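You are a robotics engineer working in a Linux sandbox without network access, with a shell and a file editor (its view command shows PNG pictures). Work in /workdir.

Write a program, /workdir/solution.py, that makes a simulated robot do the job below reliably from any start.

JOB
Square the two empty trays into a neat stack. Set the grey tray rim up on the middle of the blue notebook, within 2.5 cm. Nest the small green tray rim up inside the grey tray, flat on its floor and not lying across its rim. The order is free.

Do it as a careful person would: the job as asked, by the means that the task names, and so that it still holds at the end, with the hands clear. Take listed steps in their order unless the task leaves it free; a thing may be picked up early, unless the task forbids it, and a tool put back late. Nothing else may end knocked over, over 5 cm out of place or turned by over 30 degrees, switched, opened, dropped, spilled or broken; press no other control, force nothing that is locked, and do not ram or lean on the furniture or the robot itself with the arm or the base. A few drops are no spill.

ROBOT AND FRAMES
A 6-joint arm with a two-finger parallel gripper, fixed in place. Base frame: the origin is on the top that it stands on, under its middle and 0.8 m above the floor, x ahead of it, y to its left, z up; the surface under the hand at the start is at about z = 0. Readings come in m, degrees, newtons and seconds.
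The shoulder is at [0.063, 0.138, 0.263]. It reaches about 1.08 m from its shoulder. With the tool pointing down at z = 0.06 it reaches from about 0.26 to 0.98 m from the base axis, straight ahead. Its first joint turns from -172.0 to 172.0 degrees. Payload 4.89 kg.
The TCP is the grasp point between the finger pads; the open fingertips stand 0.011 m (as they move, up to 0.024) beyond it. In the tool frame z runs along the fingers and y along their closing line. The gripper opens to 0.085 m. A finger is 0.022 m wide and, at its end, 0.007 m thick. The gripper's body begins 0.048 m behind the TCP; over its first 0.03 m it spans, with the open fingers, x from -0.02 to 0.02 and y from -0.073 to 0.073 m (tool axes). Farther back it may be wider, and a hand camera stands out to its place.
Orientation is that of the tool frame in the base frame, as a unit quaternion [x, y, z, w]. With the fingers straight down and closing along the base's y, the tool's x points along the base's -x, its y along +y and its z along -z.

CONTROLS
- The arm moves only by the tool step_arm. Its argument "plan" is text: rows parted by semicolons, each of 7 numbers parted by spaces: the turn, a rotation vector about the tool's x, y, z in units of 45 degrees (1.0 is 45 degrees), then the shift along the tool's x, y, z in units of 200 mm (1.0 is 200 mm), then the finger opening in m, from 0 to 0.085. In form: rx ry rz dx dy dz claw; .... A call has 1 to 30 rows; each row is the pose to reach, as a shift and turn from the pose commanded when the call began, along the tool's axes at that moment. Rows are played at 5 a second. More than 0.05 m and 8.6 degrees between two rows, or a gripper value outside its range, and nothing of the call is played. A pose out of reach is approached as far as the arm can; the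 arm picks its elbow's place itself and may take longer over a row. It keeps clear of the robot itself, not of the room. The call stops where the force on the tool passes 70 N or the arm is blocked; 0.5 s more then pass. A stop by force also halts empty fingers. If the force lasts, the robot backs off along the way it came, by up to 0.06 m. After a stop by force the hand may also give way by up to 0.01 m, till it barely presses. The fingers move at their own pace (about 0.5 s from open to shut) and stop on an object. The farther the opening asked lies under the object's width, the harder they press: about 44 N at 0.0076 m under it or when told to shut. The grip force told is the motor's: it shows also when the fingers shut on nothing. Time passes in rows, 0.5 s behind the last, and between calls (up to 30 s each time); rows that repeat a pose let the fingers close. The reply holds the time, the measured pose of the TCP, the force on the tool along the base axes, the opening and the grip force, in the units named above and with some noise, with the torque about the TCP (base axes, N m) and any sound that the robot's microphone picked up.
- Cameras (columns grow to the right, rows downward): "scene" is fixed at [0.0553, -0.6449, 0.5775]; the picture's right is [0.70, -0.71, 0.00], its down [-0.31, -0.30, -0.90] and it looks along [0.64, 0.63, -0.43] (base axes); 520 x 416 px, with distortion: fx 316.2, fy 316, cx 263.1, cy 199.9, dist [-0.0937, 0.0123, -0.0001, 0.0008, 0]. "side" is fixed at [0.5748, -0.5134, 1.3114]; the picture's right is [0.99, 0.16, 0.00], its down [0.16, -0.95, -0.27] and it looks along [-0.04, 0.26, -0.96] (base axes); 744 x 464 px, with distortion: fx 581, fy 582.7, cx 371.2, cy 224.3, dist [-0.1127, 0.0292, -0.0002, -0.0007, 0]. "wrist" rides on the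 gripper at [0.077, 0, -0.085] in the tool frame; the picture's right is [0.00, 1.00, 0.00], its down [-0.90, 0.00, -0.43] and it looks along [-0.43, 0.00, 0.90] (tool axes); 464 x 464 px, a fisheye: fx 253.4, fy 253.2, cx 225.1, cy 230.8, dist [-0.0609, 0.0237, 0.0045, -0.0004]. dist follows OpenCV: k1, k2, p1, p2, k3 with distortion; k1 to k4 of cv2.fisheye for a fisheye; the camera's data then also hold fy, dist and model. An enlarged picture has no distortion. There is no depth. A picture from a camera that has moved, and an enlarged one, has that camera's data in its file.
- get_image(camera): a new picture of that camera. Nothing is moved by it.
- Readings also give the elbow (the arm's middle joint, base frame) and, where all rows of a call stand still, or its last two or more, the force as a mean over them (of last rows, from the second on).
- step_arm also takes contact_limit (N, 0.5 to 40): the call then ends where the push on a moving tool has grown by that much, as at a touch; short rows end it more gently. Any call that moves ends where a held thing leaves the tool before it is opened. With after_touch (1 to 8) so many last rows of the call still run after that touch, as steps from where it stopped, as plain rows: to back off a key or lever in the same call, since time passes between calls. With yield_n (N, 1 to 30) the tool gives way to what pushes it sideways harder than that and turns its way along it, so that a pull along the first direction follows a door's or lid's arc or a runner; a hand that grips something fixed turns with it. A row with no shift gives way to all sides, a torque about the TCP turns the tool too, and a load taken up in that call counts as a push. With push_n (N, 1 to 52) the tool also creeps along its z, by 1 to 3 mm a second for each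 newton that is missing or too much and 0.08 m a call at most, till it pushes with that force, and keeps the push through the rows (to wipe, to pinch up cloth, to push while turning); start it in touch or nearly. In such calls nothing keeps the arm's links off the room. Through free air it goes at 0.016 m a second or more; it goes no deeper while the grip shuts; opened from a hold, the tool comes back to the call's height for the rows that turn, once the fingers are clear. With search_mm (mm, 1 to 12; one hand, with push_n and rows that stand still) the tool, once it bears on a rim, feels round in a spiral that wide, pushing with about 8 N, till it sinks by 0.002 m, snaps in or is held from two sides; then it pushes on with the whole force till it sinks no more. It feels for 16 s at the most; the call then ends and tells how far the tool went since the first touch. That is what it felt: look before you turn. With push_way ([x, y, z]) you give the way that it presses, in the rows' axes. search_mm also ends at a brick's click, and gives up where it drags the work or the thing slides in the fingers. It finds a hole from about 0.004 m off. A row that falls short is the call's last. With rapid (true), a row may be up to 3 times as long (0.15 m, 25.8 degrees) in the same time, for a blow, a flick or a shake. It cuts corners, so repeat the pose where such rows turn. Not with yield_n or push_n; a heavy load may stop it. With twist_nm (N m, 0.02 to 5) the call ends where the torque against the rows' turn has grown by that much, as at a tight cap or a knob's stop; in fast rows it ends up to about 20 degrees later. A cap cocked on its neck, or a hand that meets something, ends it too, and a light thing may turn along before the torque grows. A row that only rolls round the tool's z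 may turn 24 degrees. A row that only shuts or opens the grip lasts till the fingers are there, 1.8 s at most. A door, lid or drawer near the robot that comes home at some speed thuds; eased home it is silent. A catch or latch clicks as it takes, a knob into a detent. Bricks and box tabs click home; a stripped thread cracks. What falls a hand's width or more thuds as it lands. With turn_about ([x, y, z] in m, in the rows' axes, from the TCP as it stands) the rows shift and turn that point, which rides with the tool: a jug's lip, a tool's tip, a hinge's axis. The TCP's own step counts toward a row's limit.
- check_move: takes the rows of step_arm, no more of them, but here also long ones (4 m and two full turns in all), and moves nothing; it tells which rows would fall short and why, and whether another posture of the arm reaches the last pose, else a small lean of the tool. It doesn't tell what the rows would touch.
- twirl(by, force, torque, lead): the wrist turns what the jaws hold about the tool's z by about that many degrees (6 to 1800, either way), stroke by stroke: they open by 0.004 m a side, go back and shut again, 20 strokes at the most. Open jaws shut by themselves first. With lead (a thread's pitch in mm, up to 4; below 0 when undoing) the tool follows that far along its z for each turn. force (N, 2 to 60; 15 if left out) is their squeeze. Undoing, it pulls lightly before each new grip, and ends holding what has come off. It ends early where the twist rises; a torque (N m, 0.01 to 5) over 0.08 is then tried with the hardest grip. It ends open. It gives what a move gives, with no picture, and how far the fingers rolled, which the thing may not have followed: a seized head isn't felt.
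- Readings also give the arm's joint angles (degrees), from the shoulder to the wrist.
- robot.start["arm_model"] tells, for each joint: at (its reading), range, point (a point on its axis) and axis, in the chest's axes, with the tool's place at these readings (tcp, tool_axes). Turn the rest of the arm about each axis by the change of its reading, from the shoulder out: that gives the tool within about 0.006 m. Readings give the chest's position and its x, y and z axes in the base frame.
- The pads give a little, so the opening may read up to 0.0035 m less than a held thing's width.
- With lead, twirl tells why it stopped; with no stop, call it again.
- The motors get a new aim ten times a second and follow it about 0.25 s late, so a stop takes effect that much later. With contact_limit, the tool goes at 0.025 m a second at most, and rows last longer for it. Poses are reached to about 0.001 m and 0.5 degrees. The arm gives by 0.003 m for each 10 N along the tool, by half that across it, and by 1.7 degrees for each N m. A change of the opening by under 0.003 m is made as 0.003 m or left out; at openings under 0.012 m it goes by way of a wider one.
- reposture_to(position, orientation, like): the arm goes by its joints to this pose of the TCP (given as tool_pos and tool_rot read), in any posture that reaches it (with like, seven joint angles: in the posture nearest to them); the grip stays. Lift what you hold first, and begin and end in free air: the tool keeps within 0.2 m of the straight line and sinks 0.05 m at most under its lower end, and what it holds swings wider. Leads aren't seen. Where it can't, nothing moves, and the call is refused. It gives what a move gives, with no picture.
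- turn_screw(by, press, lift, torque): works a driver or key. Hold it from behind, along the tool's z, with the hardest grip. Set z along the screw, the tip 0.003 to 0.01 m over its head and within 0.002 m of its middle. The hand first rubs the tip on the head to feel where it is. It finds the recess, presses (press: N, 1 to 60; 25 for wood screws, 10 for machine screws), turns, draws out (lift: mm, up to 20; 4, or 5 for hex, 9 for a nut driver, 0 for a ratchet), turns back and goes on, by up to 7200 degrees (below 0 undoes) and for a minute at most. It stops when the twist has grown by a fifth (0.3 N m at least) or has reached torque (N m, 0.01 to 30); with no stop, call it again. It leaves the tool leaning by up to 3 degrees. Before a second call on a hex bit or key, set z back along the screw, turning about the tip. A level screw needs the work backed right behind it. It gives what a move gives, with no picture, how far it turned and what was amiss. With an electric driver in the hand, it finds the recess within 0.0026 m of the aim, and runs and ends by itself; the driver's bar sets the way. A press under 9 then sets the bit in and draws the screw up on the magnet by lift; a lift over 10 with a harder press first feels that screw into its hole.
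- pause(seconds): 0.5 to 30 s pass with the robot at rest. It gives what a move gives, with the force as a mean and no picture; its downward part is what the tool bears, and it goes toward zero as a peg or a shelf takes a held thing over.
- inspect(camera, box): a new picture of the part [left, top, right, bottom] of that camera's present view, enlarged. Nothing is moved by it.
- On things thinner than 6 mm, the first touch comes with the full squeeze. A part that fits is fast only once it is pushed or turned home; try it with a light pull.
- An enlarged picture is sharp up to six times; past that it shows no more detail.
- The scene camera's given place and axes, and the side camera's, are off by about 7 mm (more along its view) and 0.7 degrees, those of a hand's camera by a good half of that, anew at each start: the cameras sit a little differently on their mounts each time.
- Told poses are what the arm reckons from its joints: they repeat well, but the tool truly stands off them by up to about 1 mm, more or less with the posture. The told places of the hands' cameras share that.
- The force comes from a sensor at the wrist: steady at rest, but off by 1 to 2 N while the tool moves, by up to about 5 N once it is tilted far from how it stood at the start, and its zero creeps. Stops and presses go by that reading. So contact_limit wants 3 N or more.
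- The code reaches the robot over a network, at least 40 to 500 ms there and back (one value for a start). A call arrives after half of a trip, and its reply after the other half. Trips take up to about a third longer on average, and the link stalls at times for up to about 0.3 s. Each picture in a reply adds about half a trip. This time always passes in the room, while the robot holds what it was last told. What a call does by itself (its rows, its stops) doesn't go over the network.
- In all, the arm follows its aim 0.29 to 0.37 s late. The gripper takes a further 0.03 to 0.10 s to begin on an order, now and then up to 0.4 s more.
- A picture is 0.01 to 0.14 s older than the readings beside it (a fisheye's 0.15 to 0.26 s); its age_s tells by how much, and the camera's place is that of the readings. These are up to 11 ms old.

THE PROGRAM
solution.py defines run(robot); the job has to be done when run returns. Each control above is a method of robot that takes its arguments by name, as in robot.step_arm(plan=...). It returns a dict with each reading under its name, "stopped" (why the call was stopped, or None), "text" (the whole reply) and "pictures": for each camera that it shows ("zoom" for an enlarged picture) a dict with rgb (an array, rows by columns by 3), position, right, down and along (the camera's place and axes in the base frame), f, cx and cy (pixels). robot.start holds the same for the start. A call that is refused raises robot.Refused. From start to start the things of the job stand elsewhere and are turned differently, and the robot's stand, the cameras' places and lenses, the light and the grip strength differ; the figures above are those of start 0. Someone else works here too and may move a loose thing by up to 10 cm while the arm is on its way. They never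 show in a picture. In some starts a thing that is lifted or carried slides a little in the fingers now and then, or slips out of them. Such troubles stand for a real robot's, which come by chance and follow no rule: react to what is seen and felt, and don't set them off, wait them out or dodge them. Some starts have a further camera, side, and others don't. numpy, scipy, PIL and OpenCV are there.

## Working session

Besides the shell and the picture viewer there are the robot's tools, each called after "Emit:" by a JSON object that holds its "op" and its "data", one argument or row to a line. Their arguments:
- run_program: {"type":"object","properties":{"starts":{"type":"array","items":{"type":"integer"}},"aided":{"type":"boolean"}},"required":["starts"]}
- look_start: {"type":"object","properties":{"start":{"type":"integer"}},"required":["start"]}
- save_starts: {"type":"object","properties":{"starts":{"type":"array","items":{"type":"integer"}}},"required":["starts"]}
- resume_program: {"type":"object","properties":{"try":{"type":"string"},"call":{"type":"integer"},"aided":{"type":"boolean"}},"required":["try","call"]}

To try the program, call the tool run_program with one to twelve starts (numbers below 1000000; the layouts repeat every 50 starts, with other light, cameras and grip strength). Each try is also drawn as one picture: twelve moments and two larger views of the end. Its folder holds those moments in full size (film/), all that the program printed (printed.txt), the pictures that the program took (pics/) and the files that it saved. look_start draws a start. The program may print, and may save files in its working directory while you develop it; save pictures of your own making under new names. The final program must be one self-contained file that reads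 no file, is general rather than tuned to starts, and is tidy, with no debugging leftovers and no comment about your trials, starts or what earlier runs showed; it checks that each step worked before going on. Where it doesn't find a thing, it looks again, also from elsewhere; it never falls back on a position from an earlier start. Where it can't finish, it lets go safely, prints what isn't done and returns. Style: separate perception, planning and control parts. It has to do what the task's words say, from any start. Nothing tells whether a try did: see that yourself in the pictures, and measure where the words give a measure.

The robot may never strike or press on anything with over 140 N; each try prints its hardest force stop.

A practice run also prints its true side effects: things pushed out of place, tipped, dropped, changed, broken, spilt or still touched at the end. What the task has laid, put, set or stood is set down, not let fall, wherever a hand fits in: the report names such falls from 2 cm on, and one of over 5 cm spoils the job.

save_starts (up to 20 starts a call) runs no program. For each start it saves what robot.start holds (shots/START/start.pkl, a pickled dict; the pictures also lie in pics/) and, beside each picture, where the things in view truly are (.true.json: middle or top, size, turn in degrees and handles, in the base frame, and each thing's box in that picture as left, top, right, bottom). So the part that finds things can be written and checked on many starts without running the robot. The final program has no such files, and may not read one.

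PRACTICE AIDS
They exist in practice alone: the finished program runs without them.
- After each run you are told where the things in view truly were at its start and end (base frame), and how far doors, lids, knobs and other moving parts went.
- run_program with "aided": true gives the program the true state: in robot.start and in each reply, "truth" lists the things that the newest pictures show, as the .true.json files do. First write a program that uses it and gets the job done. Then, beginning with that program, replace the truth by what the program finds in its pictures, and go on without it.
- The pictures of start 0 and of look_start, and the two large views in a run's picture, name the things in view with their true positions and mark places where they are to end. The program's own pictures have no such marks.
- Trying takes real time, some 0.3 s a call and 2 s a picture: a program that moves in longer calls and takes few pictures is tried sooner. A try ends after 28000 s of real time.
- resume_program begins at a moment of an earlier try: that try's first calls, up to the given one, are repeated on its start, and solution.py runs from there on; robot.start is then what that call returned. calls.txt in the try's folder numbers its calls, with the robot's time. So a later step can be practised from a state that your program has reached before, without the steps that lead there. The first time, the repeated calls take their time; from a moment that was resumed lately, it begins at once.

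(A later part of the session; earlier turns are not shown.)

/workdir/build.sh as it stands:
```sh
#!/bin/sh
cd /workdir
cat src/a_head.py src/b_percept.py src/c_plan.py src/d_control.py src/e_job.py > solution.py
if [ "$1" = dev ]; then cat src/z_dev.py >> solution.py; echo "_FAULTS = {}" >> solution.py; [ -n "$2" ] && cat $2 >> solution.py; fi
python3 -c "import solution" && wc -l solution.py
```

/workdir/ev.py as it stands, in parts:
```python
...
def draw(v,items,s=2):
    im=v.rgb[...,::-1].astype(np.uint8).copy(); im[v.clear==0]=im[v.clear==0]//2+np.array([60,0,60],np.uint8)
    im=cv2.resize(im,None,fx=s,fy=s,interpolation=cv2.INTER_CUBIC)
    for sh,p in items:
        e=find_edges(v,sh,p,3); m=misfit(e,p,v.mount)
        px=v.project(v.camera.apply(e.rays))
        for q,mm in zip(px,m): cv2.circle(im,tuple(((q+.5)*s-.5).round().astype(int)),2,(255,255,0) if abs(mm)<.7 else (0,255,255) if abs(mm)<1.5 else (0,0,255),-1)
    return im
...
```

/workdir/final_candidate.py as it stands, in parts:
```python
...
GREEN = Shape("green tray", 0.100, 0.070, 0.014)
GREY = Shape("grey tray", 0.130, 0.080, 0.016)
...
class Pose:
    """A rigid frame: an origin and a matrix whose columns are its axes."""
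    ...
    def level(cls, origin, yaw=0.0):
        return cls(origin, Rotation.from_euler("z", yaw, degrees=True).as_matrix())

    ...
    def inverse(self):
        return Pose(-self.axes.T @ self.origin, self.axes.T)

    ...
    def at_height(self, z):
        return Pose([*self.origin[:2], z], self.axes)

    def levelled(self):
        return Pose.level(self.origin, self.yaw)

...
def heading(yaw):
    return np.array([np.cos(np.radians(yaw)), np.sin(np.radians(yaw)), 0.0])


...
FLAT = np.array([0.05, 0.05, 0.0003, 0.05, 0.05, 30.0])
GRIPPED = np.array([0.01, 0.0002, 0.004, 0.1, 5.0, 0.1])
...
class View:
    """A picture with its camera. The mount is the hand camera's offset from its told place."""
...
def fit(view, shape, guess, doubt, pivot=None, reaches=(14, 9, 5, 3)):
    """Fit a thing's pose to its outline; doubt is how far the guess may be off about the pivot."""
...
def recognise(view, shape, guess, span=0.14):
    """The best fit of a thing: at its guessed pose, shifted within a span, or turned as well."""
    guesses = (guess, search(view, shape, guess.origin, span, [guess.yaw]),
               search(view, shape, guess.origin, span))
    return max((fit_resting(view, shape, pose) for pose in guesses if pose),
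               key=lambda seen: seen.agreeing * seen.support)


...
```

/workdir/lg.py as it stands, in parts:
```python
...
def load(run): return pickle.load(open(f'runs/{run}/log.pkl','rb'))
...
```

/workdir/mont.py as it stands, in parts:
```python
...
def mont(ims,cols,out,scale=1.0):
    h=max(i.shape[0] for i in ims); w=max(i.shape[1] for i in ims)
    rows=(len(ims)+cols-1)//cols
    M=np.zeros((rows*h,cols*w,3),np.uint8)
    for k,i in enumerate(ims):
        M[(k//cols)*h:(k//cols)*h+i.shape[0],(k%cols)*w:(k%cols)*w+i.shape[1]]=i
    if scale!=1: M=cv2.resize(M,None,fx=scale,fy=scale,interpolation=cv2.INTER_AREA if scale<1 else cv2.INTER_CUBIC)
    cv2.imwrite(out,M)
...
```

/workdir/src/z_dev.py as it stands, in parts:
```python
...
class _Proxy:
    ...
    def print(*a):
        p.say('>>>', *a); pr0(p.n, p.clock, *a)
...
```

```bash
cd /workdir; cat src/c_plan.py src/d_control.py src/z_dev.py; cat tr.sh
```

```text
# ------------------------------------------------------------------------------------------------
# Planning
# ------------------------------------------------------------------------------------------------

# The openings of a grip: on the way in, as told, as read with the tray in it, and to let go.
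Grip = namedtuple("Grip", "approach squeeze width release")
GRIPS = {GREEN: Grip(0.018, 0.0, WALL, 0.0125),  # pinched by an end wall
         GREY: Grip(FULL_OPENING, 0.073, GREY.width, FULL_OPENING)}  # clasped by its long walls
# The hand's pose in the tray's frame, then over the tray, at the tray and with the tray seated.
Pick = namedtuple("Pick", "cost grasp approach source seat")
# What is known of the surroundings: views from above, and hand poses at which the arm was blocked.
Room = namedtuple("Room", "overviews blocks")
GRIP_HEIGHT = 0.006  # of the fingertips over a tray's underside
GRIP_LEAN = 15.0  # about the closing line, where an upright hand does not reach

WAIST = np.array([0.06, 0.0, 0.0])  # the foot of the first joint's axis
ARM_OFFSET = 0.134  # the arm's plane lies this far to the left of that axis
WRIST_HEIGHT = 0.24  # over the TCP
BODY_ROOM = 0.32  # the radius at which the wrist is well clear of the robot's body
ROLL_LIMIT = 165.0
WORKSPACE_MIDDLE, WORKSPACE_SPAN = (0.5, 0.0, 0.0), 0.4
HAND_BULK = np.array([[x, y, z] for x in np.arange(-0.11, 0.06, 0.015)
                      for y in np.arange(-0.075, 0.08, 0.015)
                      for z in ((-0.02, 0.06) if abs(x) < 0.03 and abs(y) < 0.05 else (0.06,))])

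OVERVIEW_HEIGHT = 0.40
SWING_HEIGHT = 0.30
TRAVEL_HEIGHT = 0.16
VIEW_HEIGHTS = {GREEN: 0.072, GREY: 0.085, BOOK: 0.16}
CARRY_HEIGHT = 0.032  # of a tray's underside over the bench

FINGER_ROOM = 0.003  # how far off its middle the green tray goes into the grey one
CENTRE_TOLERANCE = 0.012


def radius(point):
    return np.hypot(point[0] - WAIST[0], point[1])


def bearing(point):
    return np.degrees(np.arctan2(point[1], point[0] - WAIST[0]))


def neutral_yaw(point):
    """The hand's yaw at a point with the last joint in the middle of its range."""
    return bearing(point) - np.degrees(np.arcsin(min(1.0, ARM_OFFSET / radius(point))))


def roll(hand):
    return wrap(hand.yaw - neutral_yaw(hand.origin))


def wrist(hand):
    """Where the hand would be if it hung upright from its wrist."""
    return hand.apply(WRIST_HEIGHT * UP) - WRIST_HEIGHT * UP


def reach_limits(hand):
    """The least and the greatest radius that the wrist can take at the hand's height."""
    height = hand.origin[2]
    return (np.interp(height, (0.03, 0.1, 0.2), (0.29, 0.272, 0.22)),
            np.interp(height, (0.06, 0.2, 0.4), (0.915, 0.89, 0.78)))


def confine(hand, nearest, farthest):
    """The hand moved in or out until its wrist's radius lies between two limits."""
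    point = wrist(hand)
    lack = np.clip(radius(point), nearest, farthest) - radius(point)
    return hand.shifted(lack * heading(bearing(point)))


def within_reach(hand):
    return confine(hand, *reach_limits(hand))


def exposure(hand):
    """How far the elbow pokes into space that the hand camera does not watch, in degrees of swing.

    The elbow juts out on the arm's left, and sinks toward the clutter as the arm stretches.
    """
    return neutral_yaw(wrist(hand)) + 30.0 * radius(wrist(hand))


def hazard(hand, room):
    """The cost of a hand pose for what the hand or the elbow might meet there."""
    cost = 8 * crowding(room.overviews[-6:], hand.apply(HAND_BULK))
    cost += np.interp(exposure(hand), (-10.0, 0.0, 20.0), (0.0, 1.5, 15.0))
    for block in room.blocks:
        cost += np.interp(exposure(hand) - exposure(block), (-2.5, 0.0, 10.0), (0.0, 6.0, 20.0))
    return cost


def awkwardness(hands, room):
    """The cost of going through hand poses from the first on: turns, limits and hazards."""
    cost = 0.0
    for before, hand in zip(hands, hands[1:]):
        margin = min((radius(wrist(hand)) - np.array(reach_limits(hand))) * [1, -1])
        cost += np.interp(margin, (-0.2, 0.0, 0.03), (200.0, 1.5, 0.0))
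        cost += abs(roll(hand) - roll(before)) / 360 + (roll(hand) / 360) ** 2
        cost += 100 * (abs(roll(hand)) > ROLL_LIMIT) + hazard(hand, room)
    return cost


def plan_path(start, goal, step):
    """Poses on the way to a goal: straight but for a bend round the robot's body.

    The hand turns the way that the last joint allows.
    """
    turn = roll(goal) - roll(start) + wrap(neutral_yaw(goal.origin) - neutral_yaw(start.origin))
    leans = [(pose.levelled().inverse() @ pose).turn for pose in (start, goal)]
    shift, lean = goal.origin - start.origin, leans[1] - leans[0]
    count = int(max(np.linalg.norm(shift) / step, np.hypot(turn, np.linalg.norm(lean)) / 8)) + 1
    path = [Pose.level(start.origin + share * shift, start.yaw + share * turn)
            @ Pose.of_vector([0.0, 0.0, 0.0, *(leans[0] + share * lean)])
            for share in np.arange(1, count + 1) / count]
    nearest = min(radius(wrist(start)), radius(wrist(goal)), BODY_ROOM)
    return [confine(pose, nearest, np.inf) for pose in path]


def plan_route(start, goal):
    """Waypoints up, across and down; a long way is gone well above the bench."""
    height = max(start.origin[2], goal.origin[2], TRAVEL_HEIGHT * (apart(start, goal) > 0.18))
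    return [within_reach(pose.at_height(height)) for pose in (start, goal)] + [goal]


def plan_carry(start, goal):
    """Waypoints that take a load to a goal, going up first or down last."""
    height = max(start.origin[2], goal.origin[2])
    return [start.at_height(height), goal.at_height(height), goal]


def plan_swing(start, goal, attempt):
    """Waypoints that turn the arm about its first joint until it faces a goal.

    The arm keeps its shape, and so the room that it has over and under it. Later attempts go wider.
    """
    wider = 0.05 * (attempt % 3 > 0) * heading(bearing(start.origin))
    first = start.at_height(max(start.origin[2], SWING_HEIGHT)).shifted(wider)
    turn = bearing(goal.origin) - bearing(start.origin)
    return [Pose.level(WAIST, angle) @ first.shifted(-WAIST)
            for angle in np.linspace(0.0, turn, int(abs(turn) / 10) + 1)]


def view_pose(place, height, yaw):
    """A hand pose that puts the camera nearly over a place, with the fingers beside it."""
    point = np.array([*place[:2], height + max(place[2], 0.0)]) + 0.06 * heading(yaw)
    return Pose.level(point, yaw)


def plan_overview(place, height, attempt):
    """A view from high over a place, turned another way at each attempt."""
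    return view_pose(place, height, bearing(place) + (0, -50, -100)[attempt % 3])


def plan_view(shape, pose, hand, room, spent):
    """The handiest close view of a thing, from another side than the spent yaws."""
    views = [view_pose(pose.origin, VIEW_HEIGHTS[shape], hand.yaw + turn)
             for turn in range(0, 360, 30)]
    return min(views, key=lambda view: awkwardness([hand, view], room)
               + 3 * any(abs(wrap(view.yaw - yaw)) < 50 for yaw in spent))


def plan_calibration(pose, hand, room):
    """Three close views of the grey tray, a quarter turn apart."""
    tours = [[view_pose(pose.origin, VIEW_HEIGHTS[GREY], hand.yaw + middle + turn)
              for turn in (90, 0, -90)] for middle in range(-120, 121, 20)]
    return min(tours, key=lambda tour: awkwardness([hand, *tour], room))


def plan_lookouts(camera):
    """Places to look down on when nothing hints at a thing, on the open side where a camera is."""
    return [WAIST + distance * heading(bearing(camera) / 2) for distance in (0.4, 0.7)]


def grasps(shape):
    """The hand poses, in a tray's frame, at which it may be gripped."""
    end = (GREEN.length - WALL) / 2
    places, yaws = ((-end, end), (-90, 90)) if shape is GREEN else ((0.0, -0.03, 0.03), (0, 180))
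    for x, yaw, lean in product(places, yaws, (0.0, -GRIP_LEAN, GRIP_LEAN)):
        height = GRIP_HEIGHT + FINGER_HALF_WIDTH * abs(np.sin(np.radians(lean)))
        tips = Pose.level([x, 0.0, height], yaw) @ Pose.of_vector([0.0, 0.0, 0.0, 0.0, lean, 0.0])
        yield tips @ Pose(fingertip_reach(GRIPS[shape].width) * UP)


def seats(shape, support, grasp):
    """The poses in which a tray, held at a grasp, may end on its support: either way round."""
    if shape is GREY:
        rise, shift = BOOK.height, 0.0
    else:
        rise, shift = FLOOR, -FINGER_ROOM * np.sign(grasp.origin[0])
    return [support @ Pose.level(rise * UP, yaw) @ Pose([shift, 0.0, 0.0]) for yaw in (0, 180)]


def plan_seat(shape, support, grasp, hand, room):
    """The handier of the hand poses that put a held tray in its seat."""
    return min((seat @ grasp for seat in seats(shape, support, grasp)),
               key=lambda goal: awkwardness([hand, goal], room))


def finger_clash(hand, opening, grey):
    """The share of the fingertips' outline that would come down on the grey tray's walls."""
    tips = [[x, side * (opening / 2 + y), -fingertip_reach(opening)]
            for x in np.linspace(-FINGER_HALF_WIDTH, FINGER_HALF_WIDTH, 7)
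            for y in np.linspace(0.0, 0.008, 5) for side in (-1, 1)]
    x, y, z = grey.inverse().apply(hand.apply(tips)).T
    out = np.maximum(abs(x) - GREY.length / 2, abs(y) - GREY.width / 2)
    return np.mean((out > -WALL - 0.001) & (out < 0.001) & (z < GREY.height + 0.002))


def plan_picks(shape, pose, support, hand, room, tried):
    """The ways to take a tray to its support, the best first.

    Upright and balanced grasps are preferred, and hand poses that were tried before lose favour.
    Where the grey tray leaves the outer finger little room, a pinch starts farther inward.
    """
    picks = []
    for grasp, inward in product(grasps(shape), (0.0, 0.005) if shape is GREEN else (0.0,)):
        source = pose @ grasp.shifted([-inward * np.sign(grasp.origin[0]), 0.0, 0.0])
        seat = plan_seat(shape, support, grasp, source, room)
        repeats = sum(apart(source, old) < 0.006 and abs(wrap(source.yaw - old.yaw)) < 20
                      for old in tried)
        cost = awkwardness([hand, source, seat], room)
        cost += 1.5 * grasp.tilt / GRIP_LEAN + 0.3 * repeats ** 2
        if shape is GREEN:
            cost += 100 * inward + 100 * finger_clash(source, GRIPS[shape].approach, support)
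        else:
            cost += 40 * abs(grasp.origin[0])
        picks.append(Pick(cost, grasp, source @ Pose(0.035 * UP), source, seat))
    return sorted(picks, key=lambda pick: pick.cost)


def plan_errand(hand, pick):
    """All the waypoints of a pick, from where the hand is to the seat."""
    return [*plan_route(hand, pick.approach), pick.source,
            *plan_carry(pick.source, pick.seat.shifted(CARRY_HEIGHT * UP)), pick.seat]


def is_nested(green, grey):
    inside = grey.inverse() @ green
    slack = np.array([GREY.length - GREEN.length, GREY.width - GREEN.width]) / 2
    return (all(abs(inside.origin[:2]) < slack) and inside.origin[2] < FLOOR + 0.004
            and inside.tilt < 7 and abs(wrap(inside.yaw, 180)) < 5)


def is_centred(grey, book):
    return apart(grey, book) < CENTRE_TOLERANCE and grey.tilt < 4.5


# ------------------------------------------------------------------------------------------------
# Control
# ------------------------------------------------------------------------------------------------

ROWS_PER_CALL = 20
TOUCH_FORCE = 4.0
GUARD_FORCE = 6.0


class Setback(Exception):
    """A step did not work out; the job lets go, looks again and goes on from what it sees."""


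class Arm:
    """Moves the hand to poses and keeps track of where it is."""

    def __init__(self, robot, room):
        self.robot, self.room = robot, room
        self.opening = min(robot.start["width"], FULL_OPENING)
        self.pose = Pose()
        self._note(robot.start, self.pose)

    def move(self, *waypoints, step=0.04, slack=0.01):
        """Go through free air, and end no farther than the slack from the last waypoint."""
        start = self.pose
        stop = self._follow(waypoints, step)
        if "blocked" in stop:
            self.room.blocks.append(self.pose)
            self._play(plan_path(self.pose, start, 0.01)[:4])
        if stop:
            raise Setback(f"the move was {stop.split(';')[0]}")
        if np.linalg.norm(self.pose.origin - waypoints[-1].origin) > slack:
            raise Setback("the arm fell short of its goal")

    def travel(self, goal, slack=0.01):
        self.move(*plan_route(self.pose, goal), slack=slack)

    def creep(self, waypoints):
        """Go slowly through air that may not be free, and a step back if anything is touched."""
        for waypoint in waypoints:
            before = self.pose
            if self._follow([waypoint], 0.005, contact_limit=GUARD_FORCE):
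                self.move(before, step=0.01)
                raise Setback("the hand touched something on its way")

    def feel(self, goal):
        """Go slowly toward a goal until something is touched; returns the distance left."""
        self._follow([goal], 0.004, contact_limit=TOUCH_FORCE)
        return np.linalg.norm(self.pose.origin - goal.origin)

    def rise(self, distance):
        self.move(self.pose.shifted(distance * UP), step=0.012)

    def set_opening(self, opening):
        """Open or shut the fingers where the hand stands."""
        if opening != self.opening:
            self.opening = opening
            self._play([self.pose] * 2)

    def can_follow(self, waypoints):
        """Whether the arm would reach all of the way through the waypoints."""
        legs = [plan_path(start, goal, 0.025)
                for start, goal in zip([self.pose, *waypoints], waypoints)]
        stride = sum(map(len, legs)) // ROWS_PER_CALL + 1
        poses = [pose for leg in legs for pose in leg[(len(leg) - 1) % stride::stride]]
        return "would fall short" not in self.robot.check_move(plan=self._rows(poses))

    def holds(self, grip):
        return abs(self.width - grip.width) < max(0.002, 0.05 * grip.width)

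    def _follow(self, waypoints, step, **limits):
        """Play the path through the waypoints; returns why the robot stopped it, if it did."""
        path = [self.pose]
        for waypoint in waypoints:
            path += plan_path(path[-1], waypoint, step)
        path = path[1:] + path[-1:]
        for first in range(0, len(path), ROWS_PER_CALL):
            stop = self._play(path[first:first + ROWS_PER_CALL], **limits)
            if stop:
                return stop
        return ""

    def _play(self, poses, **limits):
        reply = self.robot.step_arm(plan=self._rows(poses), **limits)
        self._note(reply, poses[-1])
        return reply["stopped"]

    def _rows(self, poses):
        rows = []
        for pose in poses:
            change = self.pose.inverse() @ pose
            row = [*HAND_TO_TOOL @ change.turn / 45, *HAND_TO_TOOL @ change.origin / 0.2]
            rows.append(" ".join(f"{value:.5f}" for value in (*row, self.opening)))
        return ";".join(rows)

    def _note(self, reading, aim):
        """Take in a reading. The aim's axes, finer than those read, stand where the two agree."""
        axes = Rotation.from_quat(reading["tool_rot"]).as_matrix() @ HAND_TO_TOOL
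        read = Pose(reading["tool_pos"], axes)
        reached = np.linalg.norm((aim.inverse() @ read).turn) < 1.0
        self.pose = Pose(read.origin, aim.axes) if reached else read
        self.width = reading["width"]


class Eyes:
    """Moves the hand camera to find and measure the things, and remembers where they were."""

    def __init__(self, robot, arm, room):
        self.robot, self.arm, self.room = robot, arm, room
        self.mount = Pose()
        self.calibrated = False
        self.attempt = 0
        self.known = {}

    def look(self):
        picture = self.robot.get_image(camera="wrist")["pictures"]["wrist"]
        return View(picture, self.mount, self.arm.pose, self.arm.width)

    def look_from(self, hand):
        self.arm.travel(within_reach(hand), slack=0.05)
        return self.look()

    def locate(self, shape):
        """The thing's exact pose: it is looked for where it was, then farther afield."""
        if shape in self.known and self._measure(shape):
            return self.known[shape]
        for _ in self._spot(shape):
            if self._measure(shape):
                return self.known[shape]
        raise Setback(f"the {shape.name} is not found")

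    def calibrate(self):
        """Find how the hand camera sits on its mount, from views of the trays on several sides."""
        for shape in (GREEN, GREY):
            if not any(self._spot(shape)):
                raise Setback(f"the {shape.name} is not found")
        above = plan_overview(self.known[GREY].origin, OVERVIEW_HEIGHT / 2, self.attempt)
        views = [self.look_from(above)]
        self.room.overviews.extend(views)
        if self.update(views[0], GREY) <= FAIR_SUPPORT:
            raise Setback("the grey tray is not where it was")
        guesses = {GREY: (self.known[GREY].levelled().at_height(0.0), FLAT)}
        if (self.update(views[0], GREEN) > FAIR_SUPPORT
                and apart(self.known[GREEN], self.known[GREY]) < 0.05):
            guesses[GREEN] = (self.known[GREEN].levelled(), FREE)
        tour = plan_calibration(guesses[GREY][0], self.arm.pose, self.room)
        views += [self.look_from(hand) for hand in tour]
        mount, agreement = calibrate(views, guesses)
        if agreement <= FAIR_SUPPORT:
            raise Setback("the views of the trays do not agree")
        self.mount, self.calibrated = mount, True

    def update(self, view, shape):
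        """Look for a thing in a picture and note its pose; returns the sighting's support."""
        seen = recognise(view, shape, self.known[shape])
        if seen.support > FAIR_SUPPORT:
            self.known[shape] = seen.pose
        return seen.support

    def _measure(self, shape):
        """Measure a thing from close above, following it if it has moved; returns if it showed."""
        spent = []
        for _ in range(4):
            expected = self.known[shape]
            hand = plan_view(shape, expected, self.arm.pose, self.room, spent)
            support = self.update(self.look_from(hand), shape)
            if support <= FAIR_SUPPORT and spent:
                return False
            if apart(self.known[shape], expected) < 0.025:
                if support > (FAIR_SUPPORT if spent else GOOD_SUPPORT):
                    return True
                spent.append(self.arm.pose.yaw)
        return False

    def _spot(self, shape):
        """Look down from high over one place after another, pausing whenever the thing shows."""
        for place in self._likely_places(shape):
            goal = plan_overview(place, OVERVIEW_HEIGHT, self.attempt)
            if not self.room.overviews:
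                self.arm.creep(plan_swing(self.arm.pose, goal, self.attempt))
            view = self.look_from(goal)
            self.room.overviews.append(view)
            seen = recognise(view, shape, Pose([*place[:2], 0.0]), span=0.25)
            if seen.support > FAIR_SUPPORT:
                self.known[shape] = seen.pose.levelled()
                yield seen

    def _likely_places(self, shape):
        """Where a thing or its fellow was, then what the cameras hint at as the arm moves about."""
        for other in (shape,) if shape is BOOK else (shape, GREEN if shape is GREY else GREY):
            if other in self.known:
                yield self.known[other].origin
        yield from self._hints(shape)
        for place in plan_lookouts(self.robot.start["pictures"]["scene"]["position"]):
            yield place
            yield from self._hints(shape)

    def _hints(self, shape):
        """Where the fixed cameras show a thing's colour; grey is too common to tell from afar."""
        for name in ("scene", "side"):
            if shape is not GREY and name in self.robot.start["pictures"]:
                view = View(self.robot.get_image(camera=name)["pictures"][name])
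                found = search(view, shape, WORKSPACE_MIDDLE, WORKSPACE_SPAN)
                if found:
                    yield found.origin


# ---- development wrapper (not part of the final program) ----
import pickle as _pk, sys as _sys
_run = run; _grasps = grasps
_STARTS = {(0.6006, 0.1203): 0, (0.4329, -0.0867): 1, (0.5191, 0.0335): 2, (0.6298, -0.083): 3, (0.5847, 0.0799): 4, (0.515, -0.0063): 5, (0.5986, 0.1086): 6, (0.4929, 0.0125): 7, (0.4233, -0.3441): 8, (0.5619, -0.1675): 9, (0.1401, -0.4458): 10, (0.4984, -0.2284): 11, (0.3851, -0.2881): 12, (0.4988, -0.3901): 13, (0.5411, -0.1271): 14, (0.4564, -0.4459): 15, (0.5849, -0.0514): 16, (0.2373, -0.5743): 17, (0.5569, -0.0327): 18, (0.5088, -0.3042): 19, (0.5723, -0.1085): 20, (0.507, -0.1748): 21, (0.3978, -0.1824): 22, (0.576, 0.1198): 23, (0.5482, 0.1318): 24, (0.3364, -0.3279): 25, (0.5077, -0.1511): 26, (0.5227, 0.1854): 27, (0.2315, -0.5851): 28, (0.4639, -0.116): 29}
#FAULTS
_N = {'green pass tray': GREEN, 'grey cell tray': GREY, 'notebook': BOOK}
class _Proxy:
    def __init__(s, r):
        s.r = r; s.start = r.start; s.Refused = r.Refused; s.log = []; s.T = {}; s.lines = []; s.n = 0; s.clock = 0
        s.upd(r.start)
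    def say(s, *a): s.lines.append(' '.join(str(x) for x in a))
    def upd(s, r):
        for t in r.get('truth') or []:
            if t['name'] in _N:
                sh = _N[t['name']]; old = s.T.get(sh)
                if old is None or np.linalg.norm(np.subtract(old['centre'], t['centre'])) > 0.0015 or abs(old['yaw'] - t['yaw']) > 1 or old['tilt'] != t['tilt']:
                    s.say('      truth', sh.name, t['centre'], t['yaw'], t['tilt'])
                s.T[sh] = t
    def stack(s):
        f = _sys._getframe(2); out = []
        while f:
            if f.f_code.co_name == 'run': break
            if not f.f_code.co_name.startswith(('<', '_play', '_follow')): out.append(f.f_code.co_name)
            f = f.f_back
        return '/'.join(out[::-1])
    def step_arm(s, **k):
        r = s.r.step_arm(**k); s.n += 1; s.clock = r['clock']
        yaw = Pose(axes=Rotation.from_quat(r['tool_rot']).as_matrix() @ HAND_TO_TOOL)
        s.say(s.n, r['clock'], s.stack(), 'rows', k['plan'].count(';') + 1, r['tool_pos'], 'yaw %.1f tilt %.1f' % (yaw.yaw, yaw.tilt), 'j6', r['joint angles'][-1], 'F', r['wrist_force'], 'w', r['width'], r['grasp_force'], r['stopped'] or '', r.get('sound') or '')
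        s.upd(r); return r
    def check_move(s, **k):
        r = s.r.check_move(**k); s.n += 1; s.say(s.n, 'check', k['plan'].count(';') + 1, r['text'][:150]); return r
    def get_image(s, **k):
        r = s.r.get_image(**k); s.n += 1; s.say(s.n, 'image', k['camera'], s.stack(), '#%d' % len(s.log)); s.upd(r)
        j = s.job
        s.log.append(dict(tag=s.stack(), cam=k['camera'], pic=r['pictures'][k['camera']], hand=(j.arm.pose.origin, j.arm.pose.axes), width=j.arm.width,
                          mount=(j.eyes.mount.origin, j.eyes.mount.axes), truth={sh.name: t for sh, t in s.T.items()},
                          known={sh.name: (p.origin, p.axes) for sh, p in j.eyes.known.items()},
                          load=j.load and (j.load.shape.name, j.load.grasp.origin, j.load.grasp.axes)))
        return r
def run(robot):
    global recognise, fit, calibrate, print, Job
    p = _Proxy(robot); rec0, fit0, cal0, pr0, Job0 = recognise, fit, calibrate, print, Job
    def err(sh, s):
        o = '%s %s yaw %.1f tilt %.1f s%.2f n%d' % (sh.name, (s.pose.origin * 1000).round(1), s.pose.yaw, s.pose.tilt, s.support, s.agreeing)
        t = p.T.get(sh)
        if t:
            tp = Pose.level(t['centre'], t['yaw'] + (90 if sh is BOOK else 0)); d = tp.inverse() @ s.pose @ Pose(UP * sh.height / 2)
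            o += '  ERR %s %.1f' % ((d.origin * 1000).round(1), wrap(d.yaw, 180))
        return o
    def recognise(v, sh, *a, **k):
        s = rec0(v, sh, *a, **k)
        if sh is BOOK and hasattr(p, 'bias'): s = s._replace(pose=s.pose.shifted(p.bias))
        p.say('    seen', err(sh, s)); return s
    def fit(v, sh, g, d, pivot=None, **k):
        s = fit0(v, sh, g, d, pivot, **k)
        if pivot:
            h = pivot.inverse() @ s.pose; p.say('    held', err(sh, s), 'in hand', (h.origin * 1000).round(1), 'tilt %.1f' % h.tilt)
        return s
    def calibrate(*a):
        m, s = cal0(*a); p.say('    mount', (m.origin * 1000).round(1), m.turn.round(2), round(s, 2)); return m, s
    def print(*a):
        p.say('>>>', *a); pr0(p.n, p.clock, *a)
    class Job(Job0):
        def __init__(s, r):
            super().__init__(r); p.job = s
            k = min(_STARTS, key=lambda q: np.linalg.norm(np.subtract(q, r.start['tool_pos'][:2])))
            s.faults = list(_FAULTS.get(_STARTS[k], ())); s.cache = {}
        def fault(s, where):
            if not s.faults or s.faults[0][0] != where: return
            _, kind, *a = s.faults.pop(0); p.say('!!! fault', where, kind, a); arm = s.arm
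            if kind == 'fake':
                for sh in a[0]: s.eyes.known[sh] = s.eyes.known[sh].shifted([a[1], a[2], 0])
            if kind == 'bias':
                p.bias = np.array([a[0], a[1], 0])
            if kind == 'force':
                global grasps
                grasps = lambda sh: [g for g in _grasps(sh) if g.tilt > 5 and abs(g.origin[0]) > 0.02]
            if kind == 'put':
                sh = s.load.shape; g = s.load.grasp
                goal = min((Pose.level([a[0], a[1], 0], a[2] + k) @ g for k in (0, 180)), key=lambda q: awkwardness([arm.pose, q], Room([], [])))
                s.hover(goal, 0.032); arm.feel(goal.shifted(-0.003 * UP))
                arm.set_opening(0.085 if sh is GREY else 0.022); arm.rise(0.04); arm.set_opening(GRIPS[sh].squeeze)
            if kind == 'drop':
                sh = s.load.shape; seat = s.seat(); g = s.load.grasp
                s.hover(seat @ g.inverse() @ Pose.level([a[0], a[1], 0], a[2]) @ g, a[3])
                arm.set_opening(0.085 if sh is GREY else 0.022); arm.rise(0.012); arm.set_opening(GRIPS[sh].squeeze)
        def pick(s, sh):
            s.fault('pick ' + sh.name[:4]); super().pick(sh)
        def nest(s):
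            s.fault('nest'); super().nest()
        def stand_on_notebook(s):
            s.fault('stand'); super().stand_on_notebook()
    try:
        _run(p)
    finally:
        recognise, fit, calibrate, print, Job = rec0, fit0, cal0, pr0, Job0
        open('trace.txt', 'w').write('\n'.join(p.lines) + '\n'); _pk.dump(p.log, open('log.pkl', 'wb'))
#!/bin/sh
# compact trace: tr.sh run from to
awk -v a=$2 -v b=$3 '{ if ($1 ~ /^[0-9]+$/) n=$1; if (n>=a && n<=b) print }' runs/$1/trace.txt | sed -e 's#inspect/##; s#advance/##; s#/travel/move##; s#; the commanded pose now.*##; s# rows [0-9]*##; s#image wrist.* \(\#[0-9]*\)#pic \1#' | cut -c1-${4:-190}
```

```bash
cd /workdir; ls runs/022_start34/pics | grep wrist.png | tr '\n' ' '; cat mont.py | head -30; sed -n 60,110p runs/022_start34/calls.txt | cut -c1-200
```

```text
000_wrist.png 006_wrist.png 008_wrist.png 011_wrist.png 013_wrist.png 016_wrist.png 019_wrist.png 021_wrist.png 024_wrist.png 028_wrist.png 032_wrist.png 036_wrist.png 038_wrist.png 047_wrist.png 050_wrist.png 053_wrist.png 056_wrist.png 062_wrist.png 066_wrist.png 075_wrist.png 077_wrist.png 080_wrist.png 082_wrist.png 086_wrist.png 089_wrist.png 097_wrist.png 099_wrist.png 102_wrist.png 106_wrist.png 113_wrist.png 115_wrist.png 120_wrist.png 123_wrist.png 130_wrist.png 132_wrist.png 138_wrist.png 141_wrist.png 148_wrist.png 151_wrist.png 156_wrist.png 159_wrist.png 162_wrist.png 165_wrist.png 173_wrist.png 175_wrist.png 177_wrist.png 182_wrist.png 185_wrist.png 192_wrist.png 194_wrist.png 196_wrist.png 200_wrist.png 204_wrist.png 207_wrist.png 215_wrist.png 217_wrist.png 219_wrist.png 222_wrist.png import sys,cv2,numpy as np
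def mont(ims,cols,out,scale=1.0):
    h=max(i.shape[0] for i in ims); w=max(i.shape[1] for i in ims)
    rows=(len(ims)+cols-1)//cols
    M=np.zeros((rows*h,cols*w,3),np.uint8)
    for k,i in enumerate(ims):
        M[(k//cols)*h:(k//cols)*h+i.shape[0],(k%cols)*w:(k%cols)*w+i.shape[1]]=i
    if scale!=1: M=cv2.resize(M,None,fx=scale,fy=scale,interpolation=cv2.INTER_AREA if scale<1 else cv2.INTER_CUBIC)
    cv2.imwrite(out,M)
if __name__=='__main__':
    mont([cv2.imread(f) for f in sys.argv[4:]],int(sys.argv[2]),sys.argv[1],float(sys.argv[3]))
60 108.6 s get_image
61 111.2 s step_arm
62 111.6 s get_image
63 114.2 s step_arm
64 114.6 s get_image
65 115.7 s check_move
66 119.5 s step_arm
67 119.9 s get_image
68 123.2 s step_arm
69 124.8 s step_arm
70 125.2 s get_image
71 126.8 s step_arm
72 128.4 s step_arm
73 130.5 s step_arm
74 132.1 s step_arm
75 134.4 s step_arm
76 134.8 s get_image
77 137.3 s step_arm
78 137.7 s get_image
79 138.7 s check_move
80 140.8 s step_arm
81 141.2 s get_image
82 144.4 s step_arm
83 146.1 s step_arm
84 146.5 s get_image
85 148.1 s step_arm
86 149.8 s step_arm
87 151.8 s step_arm
88 153.5 s step_arm
89 155.7 s step_arm
90 156.1 s get_image
91 158.5 s step_arm
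92 158.9 s get_image
93 159.9 s check_move
94 160.3 s check_move
95 162.6 s step_arm
96 162.9 s get_image
97 166.2 s step_arm
98 167.9 s step_arm
99 168.3 s get_image
100 169.9 s step_arm
101 171.6 s step_arm
102 173.7 s step_arm
103 175.3 s step_arm
104 177.6 s step_arm
105 177.9 s get_image
106 180.4 s step_arm
107 180.8 s get_image
108 181.7 s check_move
109 182.1 s check_move
110 182.5 s check_move
```

```bash
cd /workdir; P=runs/022_start34/pics; python3 mont.py /tmp/m.png 4 0.9 $P/066_wrist.png $P/075_wrist.png $P/077_wrist.png $P/080_wrist.png $P/082_wrist.png $P/086_wrist.png $P/089_wrist.png $P/097_wrist.png $P/099_wrist.png $P/106_wrist.png $P/123_wrist.png $P/141_wrist.png
```

```text
(no output)
```

View /tmp/m.png

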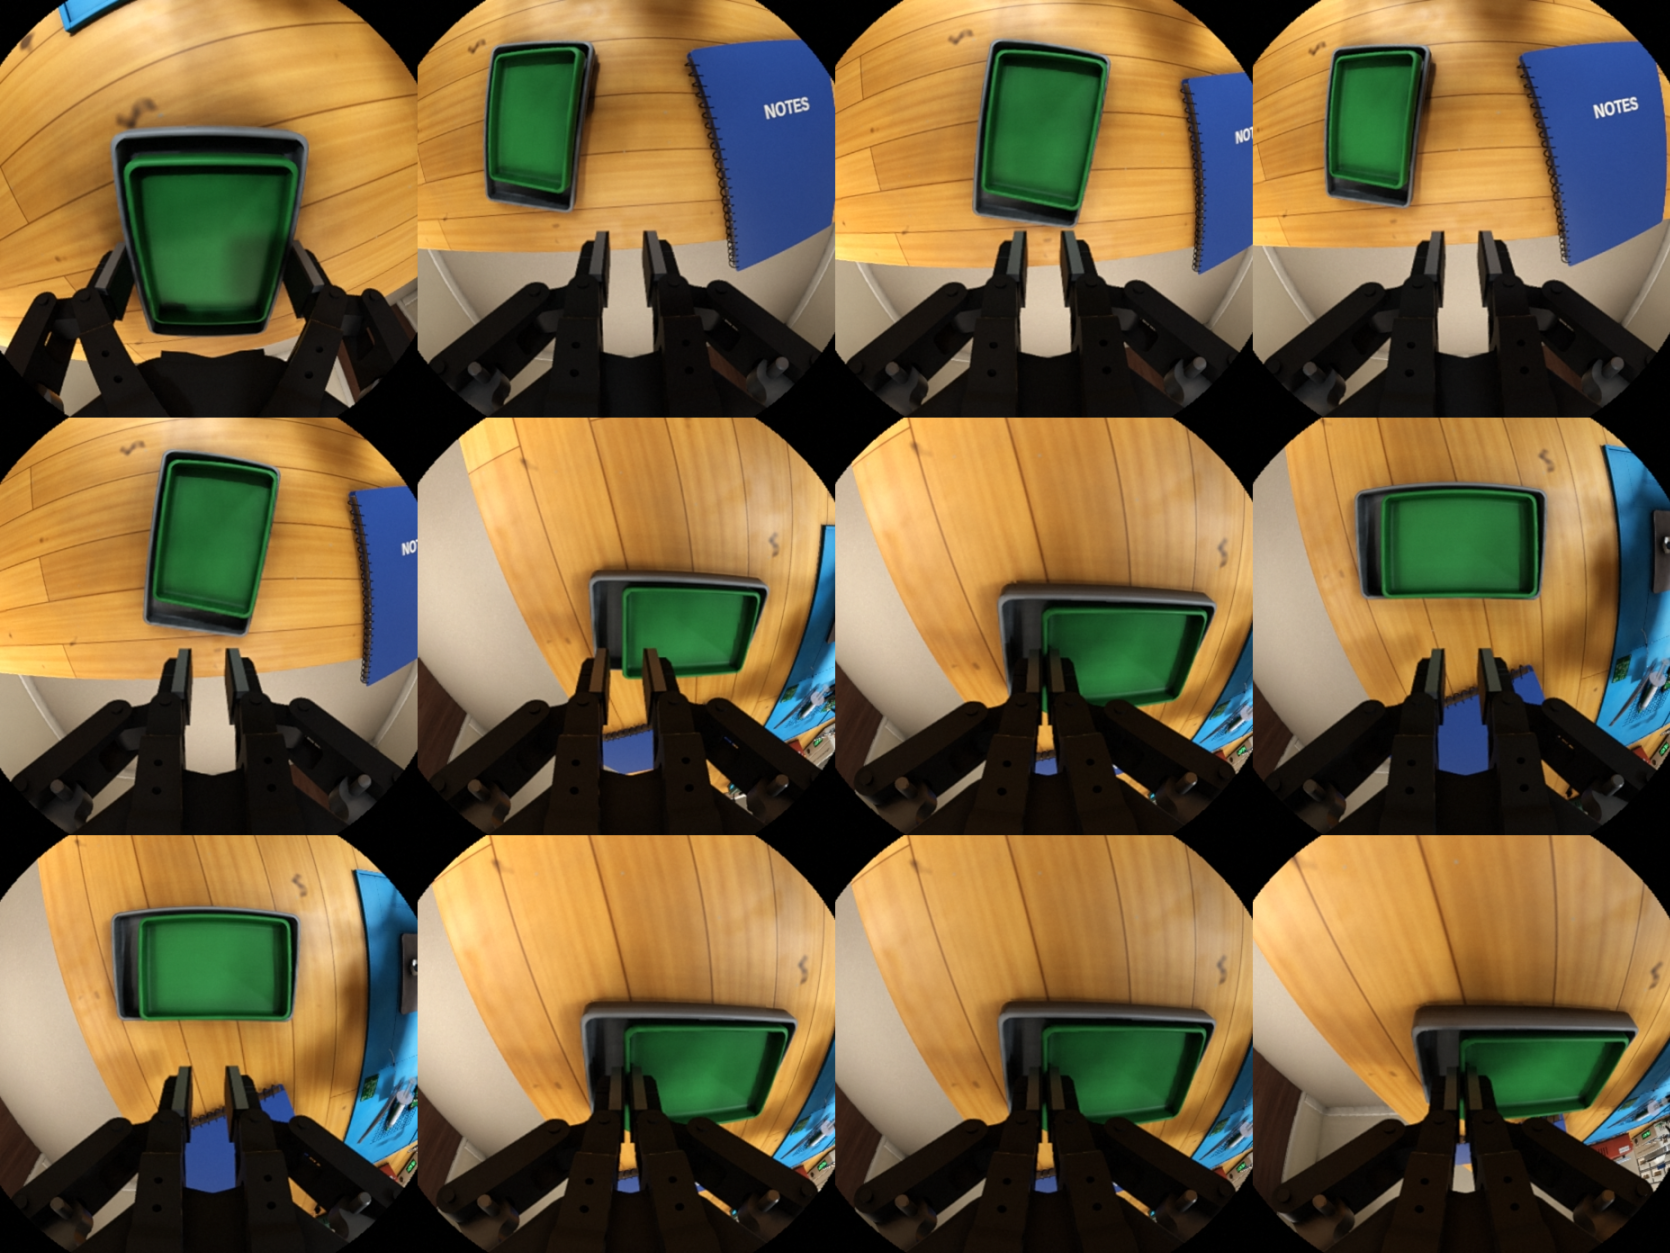

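```bash
cd /workdir; ./build.sh dev; cat lg.py | head -50
```

```text
1176 solution.py
from ev import *
SN={s.name:s for s in (GREEN,GREY,BOOK)}
def load(run): return pickle.load(open(f'runs/{run}/log.pkl','rb'))
def vw(e,mount=None):
    if e['cam']!='wrist': return View(e['pic'])
    return View(e['pic'],mount or Pose(*e['mount']),Pose(*e['hand']),e['width'])
def tp(e,sh):
    t=e['truth'][sh.name]; return Pose.level([*t['centre'][:2],t['centre'][2]-sh.height/2],t['yaw']+(90 if sh is BOOK else 0))
```

Emit:
{"op": "run_program", "data": {
  "starts": [34],
  "aided": true
}}

```text
start 34: the program ran to its end; ended at 120 s after 66 calls; force stops 0; side effects: none; picture: runs/023_start34/film.png
truly, at the start (base frame, m): grey cell tray middle [0.35, -0.22, 0.008], turned 70.0 degrees; notebook middle [0.608, -0.264, 0.007], turned 16.0 degrees; green pass tray middle [0.355, -0.211, 0.023], turned 10.0 degrees; soldering iron middle [0.491, -0.023, 0.139], turned 94.0 degrees; bare circuit board middle [0.553, -0.069, 0.004], turned -180.0 degrees; prototype circuit board middle [0.546, -0.017, 0.051], turned 2.0 degrees; iron rest middle [0.448, 0.007, 0.099], turned 0.0 degrees; alligator clip lever middle [0.549, 0.007, 0.058], turned to -0.2 degrees (shut -3.0, open 22.0); alligator clip middle [0.549, 0.021, 0.055], turned to -0.0 degrees (shut 0.0, open 90.0); tweezers arm middle [0.616, -0.031, 0.007], turned to -0.0 degrees (shut 0.0, open 2.0); tweezers middle [0.615, -0.033, 0.004], turned 0.0 degrees; syringe plunger middle [0.572, 0.001, 0.017], slid to 0.0 (shut 0.0, open 0.027); solder paste syringe middle [0.628, 0.0, 0.015], turned 0.0 degrees; alligator clip lever middle [0.662, 0.026, 0.063], turned to -0.1 degrees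 (shut 0.0, open 22.0); helping hands bar middle [0.602, 0.056, 0.067], turned to 0.0 degrees (shut 0.0, open 35.0)
truly, at the end (base frame, m): grey cell tray middle [0.612, -0.265, 0.021], turned 106.0 degrees; notebook middle [0.608, -0.264, 0.007], turned 16.0 degrees; green pass tray middle [0.612, -0.263, 0.024], turned 106.0 degrees; bare circuit board middle [0.553, -0.069, 0.004], turned -180.0 degrees; tweezers middle [0.615, -0.033, 0.004], turned 0.0 degrees; tweezers arm middle [0.616, -0.031, 0.007], turned to -0.0 degrees (shut 0.0, open 2.0); soldering iron middle [0.491, -0.023, 0.139], turned 94.0 degrees; prototype circuit board middle [0.546, -0.017, 0.051], turned 2.0 degrees; alligator clip lever middle [0.549, 0.007, 0.058], turned to -0.2 degrees (shut -3.0, open 22.0); solder paste syringe middle [0.628, 0.0, 0.015], turned 0.0 degrees; syringe plunger middle [0.572, 0.001, 0.017], slid to 0.0 (shut 0.0, open 0.027); alligator clip lever middle [0.662, 0.026, 0.063], turned to -0.1 degrees (shut 0.0, open 22.0); alligator clip middle [0.549, 0.021, 0.055], turned to -0.0 degrees (shut 0.0, open 90.0); alligator clip middle [0.662, 0.034, 0.06], turned to 0.0 degrees (shut 0.0, open 90.0); antistatic brush middle [0.865, -0.082, 0.008], turned 0.0 degrees; helping hands bar middle [0.602, 0.056, 0.067], turned to 0.0 degrees (shut 0.0, open 35.0)
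truly, parts that move: alligator clip lever turns from -3 (shut) to 22 (open) degrees: -0.2 at the start, -0.2 to -0.2 on the way, -0.2 at the end; alligator clip turns from 0 (shut) to 90 (open) degrees: -0 at the start, -0 to -0 on the way, -0 at the end; tweezers arm turns from 0 (shut) to 2 (open) degrees: -0 at the start, -0 to -0 on the way, -0 at the end; syringe plunger slides from 0 (shut) to 27 (open) mm: 0 at the start, 0 to 0 on the way, 0 at the end; alligator clip lever turns from 0 (shut) to 22 (open) degrees: -0.1 at the start, -0.1 to -0.1 on the way, -0.1 at the end; helping hands bar turns from 0 (shut) to 35 (open) degrees: 0 at the start, 0 to 0 on the way, 0 at the end; alligator clip lever turns from -3 (shut) to 22 (open) degrees: -0.2 at the start, -0.2 to -0.2 on the way, -0.2 at the end; alligator clip lever turns from 0 (shut) to 22 (open) degrees: -0.1 at the start, -0.1 to -0.1 on the way, -0.1 at the end
66 119.5 Done: the trays are nested and stand on the middle of the notebook.
```

```bash
cd /workdir; grep mount runs/023_start34/trace.txt; cat runs/022_start34/pics/089_wrist.json; cat ev.py | head -60; ls runs/022_start34
```

```text
    mount [-2.5  1.8  3.9] [-0.25 -0.07 -0.07] 0.94
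{"position": [0.2929, -0.251, 0.1096], "right": [0.2136, 0.9769, 0.0064], "down": [0.8016, -0.179, 0.5705], "along": [0.5585, -0.1167, -0.8213], "f": 253.4, "cx": 225.1, "cy": 230.8, "fy": 253.2, "dist": [-0.0609, 0.0237, 0.0045, -0.0004], "model": "fisheye", "age_s": 0.232}import pickle,sys,time,glob
exec(open('src/a_head.py').read()); exec(open('src/b_percept.py').read())
from mont import mont
np.set_printoptions(precision=2,suppress=True,linewidth=200)
SH={'green':GREEN,'grey':GREY,'book':BOOK}
def tpose(n,t):
    return Pose.level([*t['centre'][:2],t['centre'][2]-SH[n].height/2],t['yaw']+(90 if n=='book' else 0))
def mk(e,mount=Pose()):
    tag,r,pic,T=e
    return View(pic,mount,Pose(r['tool_pos'],Rotation.from_quat(r['tool_rot']).as_matrix()@HAND_TO_TOOL),r['width'])
def err(p,t):
    d=t.inverse()@p
    return '%s yaw %.2f tilt %.1f'%(d.origin*1000,wrap(d.yaw,180),d.tilt)
def draw(v,items,s=2):
    im=v.rgb[...,::-1].astype(np.uint8).copy(); im[v.clear==0]=im[v.clear==0]//2+np.array([60,0,60],np.uint8)
    im=cv2.resize(im,None,fx=s,fy=s,interpolation=cv2.INTER_CUBIC)
    for sh,p in items:
        e=find_edges(v,sh,p,3); m=misfit(e,p,v.mount)
        px=v.project(v.camera.apply(e.rays))
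        for q,mm in zip(px,m): cv2.circle(im,tuple(((q+.5)*s-.5).round().astype(int)),2,(255,255,0) if abs(mm)<.7 else (0,255,255) if abs(mm)<1.5 else (0,0,255),-1)
    return im
if __name__=='__main__':
  ims=[]
  for run in sys.argv[1:]:
    log=pickle.load(open(f'runs/{run}/log.pkl','rb'))
    views=[mk(e) for e in log[1:5]]; T=log[1][3]
    t=time.time()
    g=search(views[0],GREEN,[*T['green']['centre'][:2],0.012],0.12).pose; y=search(views[0],GREY,[*T['green']['centre'][:2],0],0.12).pose
    print(run,'search',err(g,tpose('green',T['green'])),err(y,tpose('grey',T['grey'])),round(time.time()-t,2))
    g=fit(views[:1],GREEN,g); y=fit(views[:1],GREY,y,FLAT)
    mount,sup=calibrate(views,{GREEN:(g.pose,FREE),GREY:(y.pose,FLAT)})
    print('  mount',mount.origin*1000,mount.turn,sup,round(time.time()-t,2))
    for k,e in enumerate(log[1:]):
        v=mk(e,mount); items=[]; out=''
        for n in ['green','grey']+(['book'] if e[0] in('book','final') or k>=13 else []):
            if e[0]=='book' and n!='book': continue
            tp=tpose(n,e[3][n]); s=fit([v],SH[n],tp,FLAT if n=='book' or (n=='grey' and k<12) else FREE); items.append((SH[n],s.pose))
            out+=' | %s %s s%.2f'%(n,err(s.pose,tp),s.support)
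        if k in (4,6,7,10,11,13,14): print('  ',e[0],out)
        if k in (1,4,7,9,11,13): ims.append(draw(v,items,1.4))
  mont(ims[:6],3,'view/a.png')
calls.txt
film
film.png
pics
printed.txt
solution.py
```

```bash
cd /workdir; cat > /tmp/rep.py <<'EOF'
import json,sys
sys.path.insert(0,'/workdir')
from ev import *
exec(open('src/c_plan.py').read())
log=pickle.load(open('runs/023_start34/log.pkl','rb'))
mount=Pose(*log[-1]['mount'])
e=log[-1]; v0=View(e['pic']); CAM=Pose(*e['hand']).inverse()@v0.told
def get(n,width):
    pic=json.load(open(f'runs/022_start34/pics/{n:03d}_wrist.json')); pic['rgb']=cv2.imread(f'runs/022_start34/pics/{n:03d}_wrist.png')[...,::-1]
    hand=View(pic).told@CAM.inverse()
    return View(pic,mount,hand,width),hand
def show(s): return '%s yaw %.1f tilt %.1f s%.2f n%d'%((s.pose.origin*1000).round(1),s.pose.yaw,s.pose.tilt,s.support,s.agreeing)
ims=[]
for a,b,c in ((77,86,89),(97,102,106),(113,120,123),(130,138,141),(148,156,159)):
    v,h=get(a,0.018)
    g=recognise(v,GREEN,Pose.level(h.origin*[1,1,0]-0.06*heading(h.yaw),0)); y=recognise(v,GREY,g.pose.levelled().at_height(0))
    print(a,'green',show(g),'grey',show(y))
    v,h=get(b,0.018); s=fit(v,GREEN,g.pose,FLAT); print(' ',b,show(s))
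    v,h=get(c,0.003); s=fit(v,GREEN,g.pose,GRIPPED,pivot=h); print(' ',c,show(s))
    ims.append(draw(v,[(GREEN,s.pose)],2)[250:750,300:928])
mont(ims,3,'/tmp/m.png')
EOF
python3 /tmp/rep.py
```

```text
77 green [ 395.7 -223.1   10.6] yaw 77.9 tilt 9.4 s0.85 n66 grey [ 391.3 -228.6    0.1] yaw 77.3 tilt 0.0 s1.00 n55
  86 [ 394.7 -222.2    9.9] yaw 77.5 tilt 9.4 s0.64 n42
  89 [ 394.7 -222.7   10. ] yaw 77.9 tilt 8.0 s0.37 n17
97 green [ 395.3 -223.    10.3] yaw 78.0 tilt 9.3 s0.97 n76 grey [ 391.2 -228.6   -0. ] yaw 77.4 tilt 0.0 s1.00 n55
  102 [ 395.2 -221.8    9.4] yaw 77.8 tilt 9.3 s0.62 n41
  106 [ 395.5 -222.9    8.9] yaw 78.0 tilt 8.5 s0.37 n17
113 green [ 395.3 -223.5   10.4] yaw 77.9 tilt 9.2 s0.95 n74 grey [ 391.4 -228.6    0.1] yaw 77.4 tilt 0.0 s1.00 n55
  120 [ 395.  -222.6    9.6] yaw 77.7 tilt 9.2 s0.62 n41
  123 [ 395.1 -223.3    9.9] yaw 77.9 tilt 8.1 s0.36 n16
130 green [ 395.6 -223.4   10.2] yaw 77.8 tilt 9.5 s0.91 n71 grey [ 391.4 -228.7   -0.1] yaw 77.4 tilt 0.0 s1.00 n55
  138 [ 401.8 -223.6   10.1] yaw 76.9 tilt 9.4 s0.57 n38
  141 [ 396.8 -223.5   10.9] yaw 77.9 tilt 7.9 s0.59 n27
148 green [ 395.8 -222.7   10.1] yaw 77.9 tilt 9.6 s0.96 n75 grey [ 391.5 -228.8    0. ] yaw 77.4 tilt 0.0 s1.00 n55
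  156 [ 395.5 -222.5    9.8] yaw 78.3 tilt 9.6 s0.78 n53
  159 [ 394.4 -222.3    9.6] yaw 77.9 tilt 5.7 s0.96 n46
```

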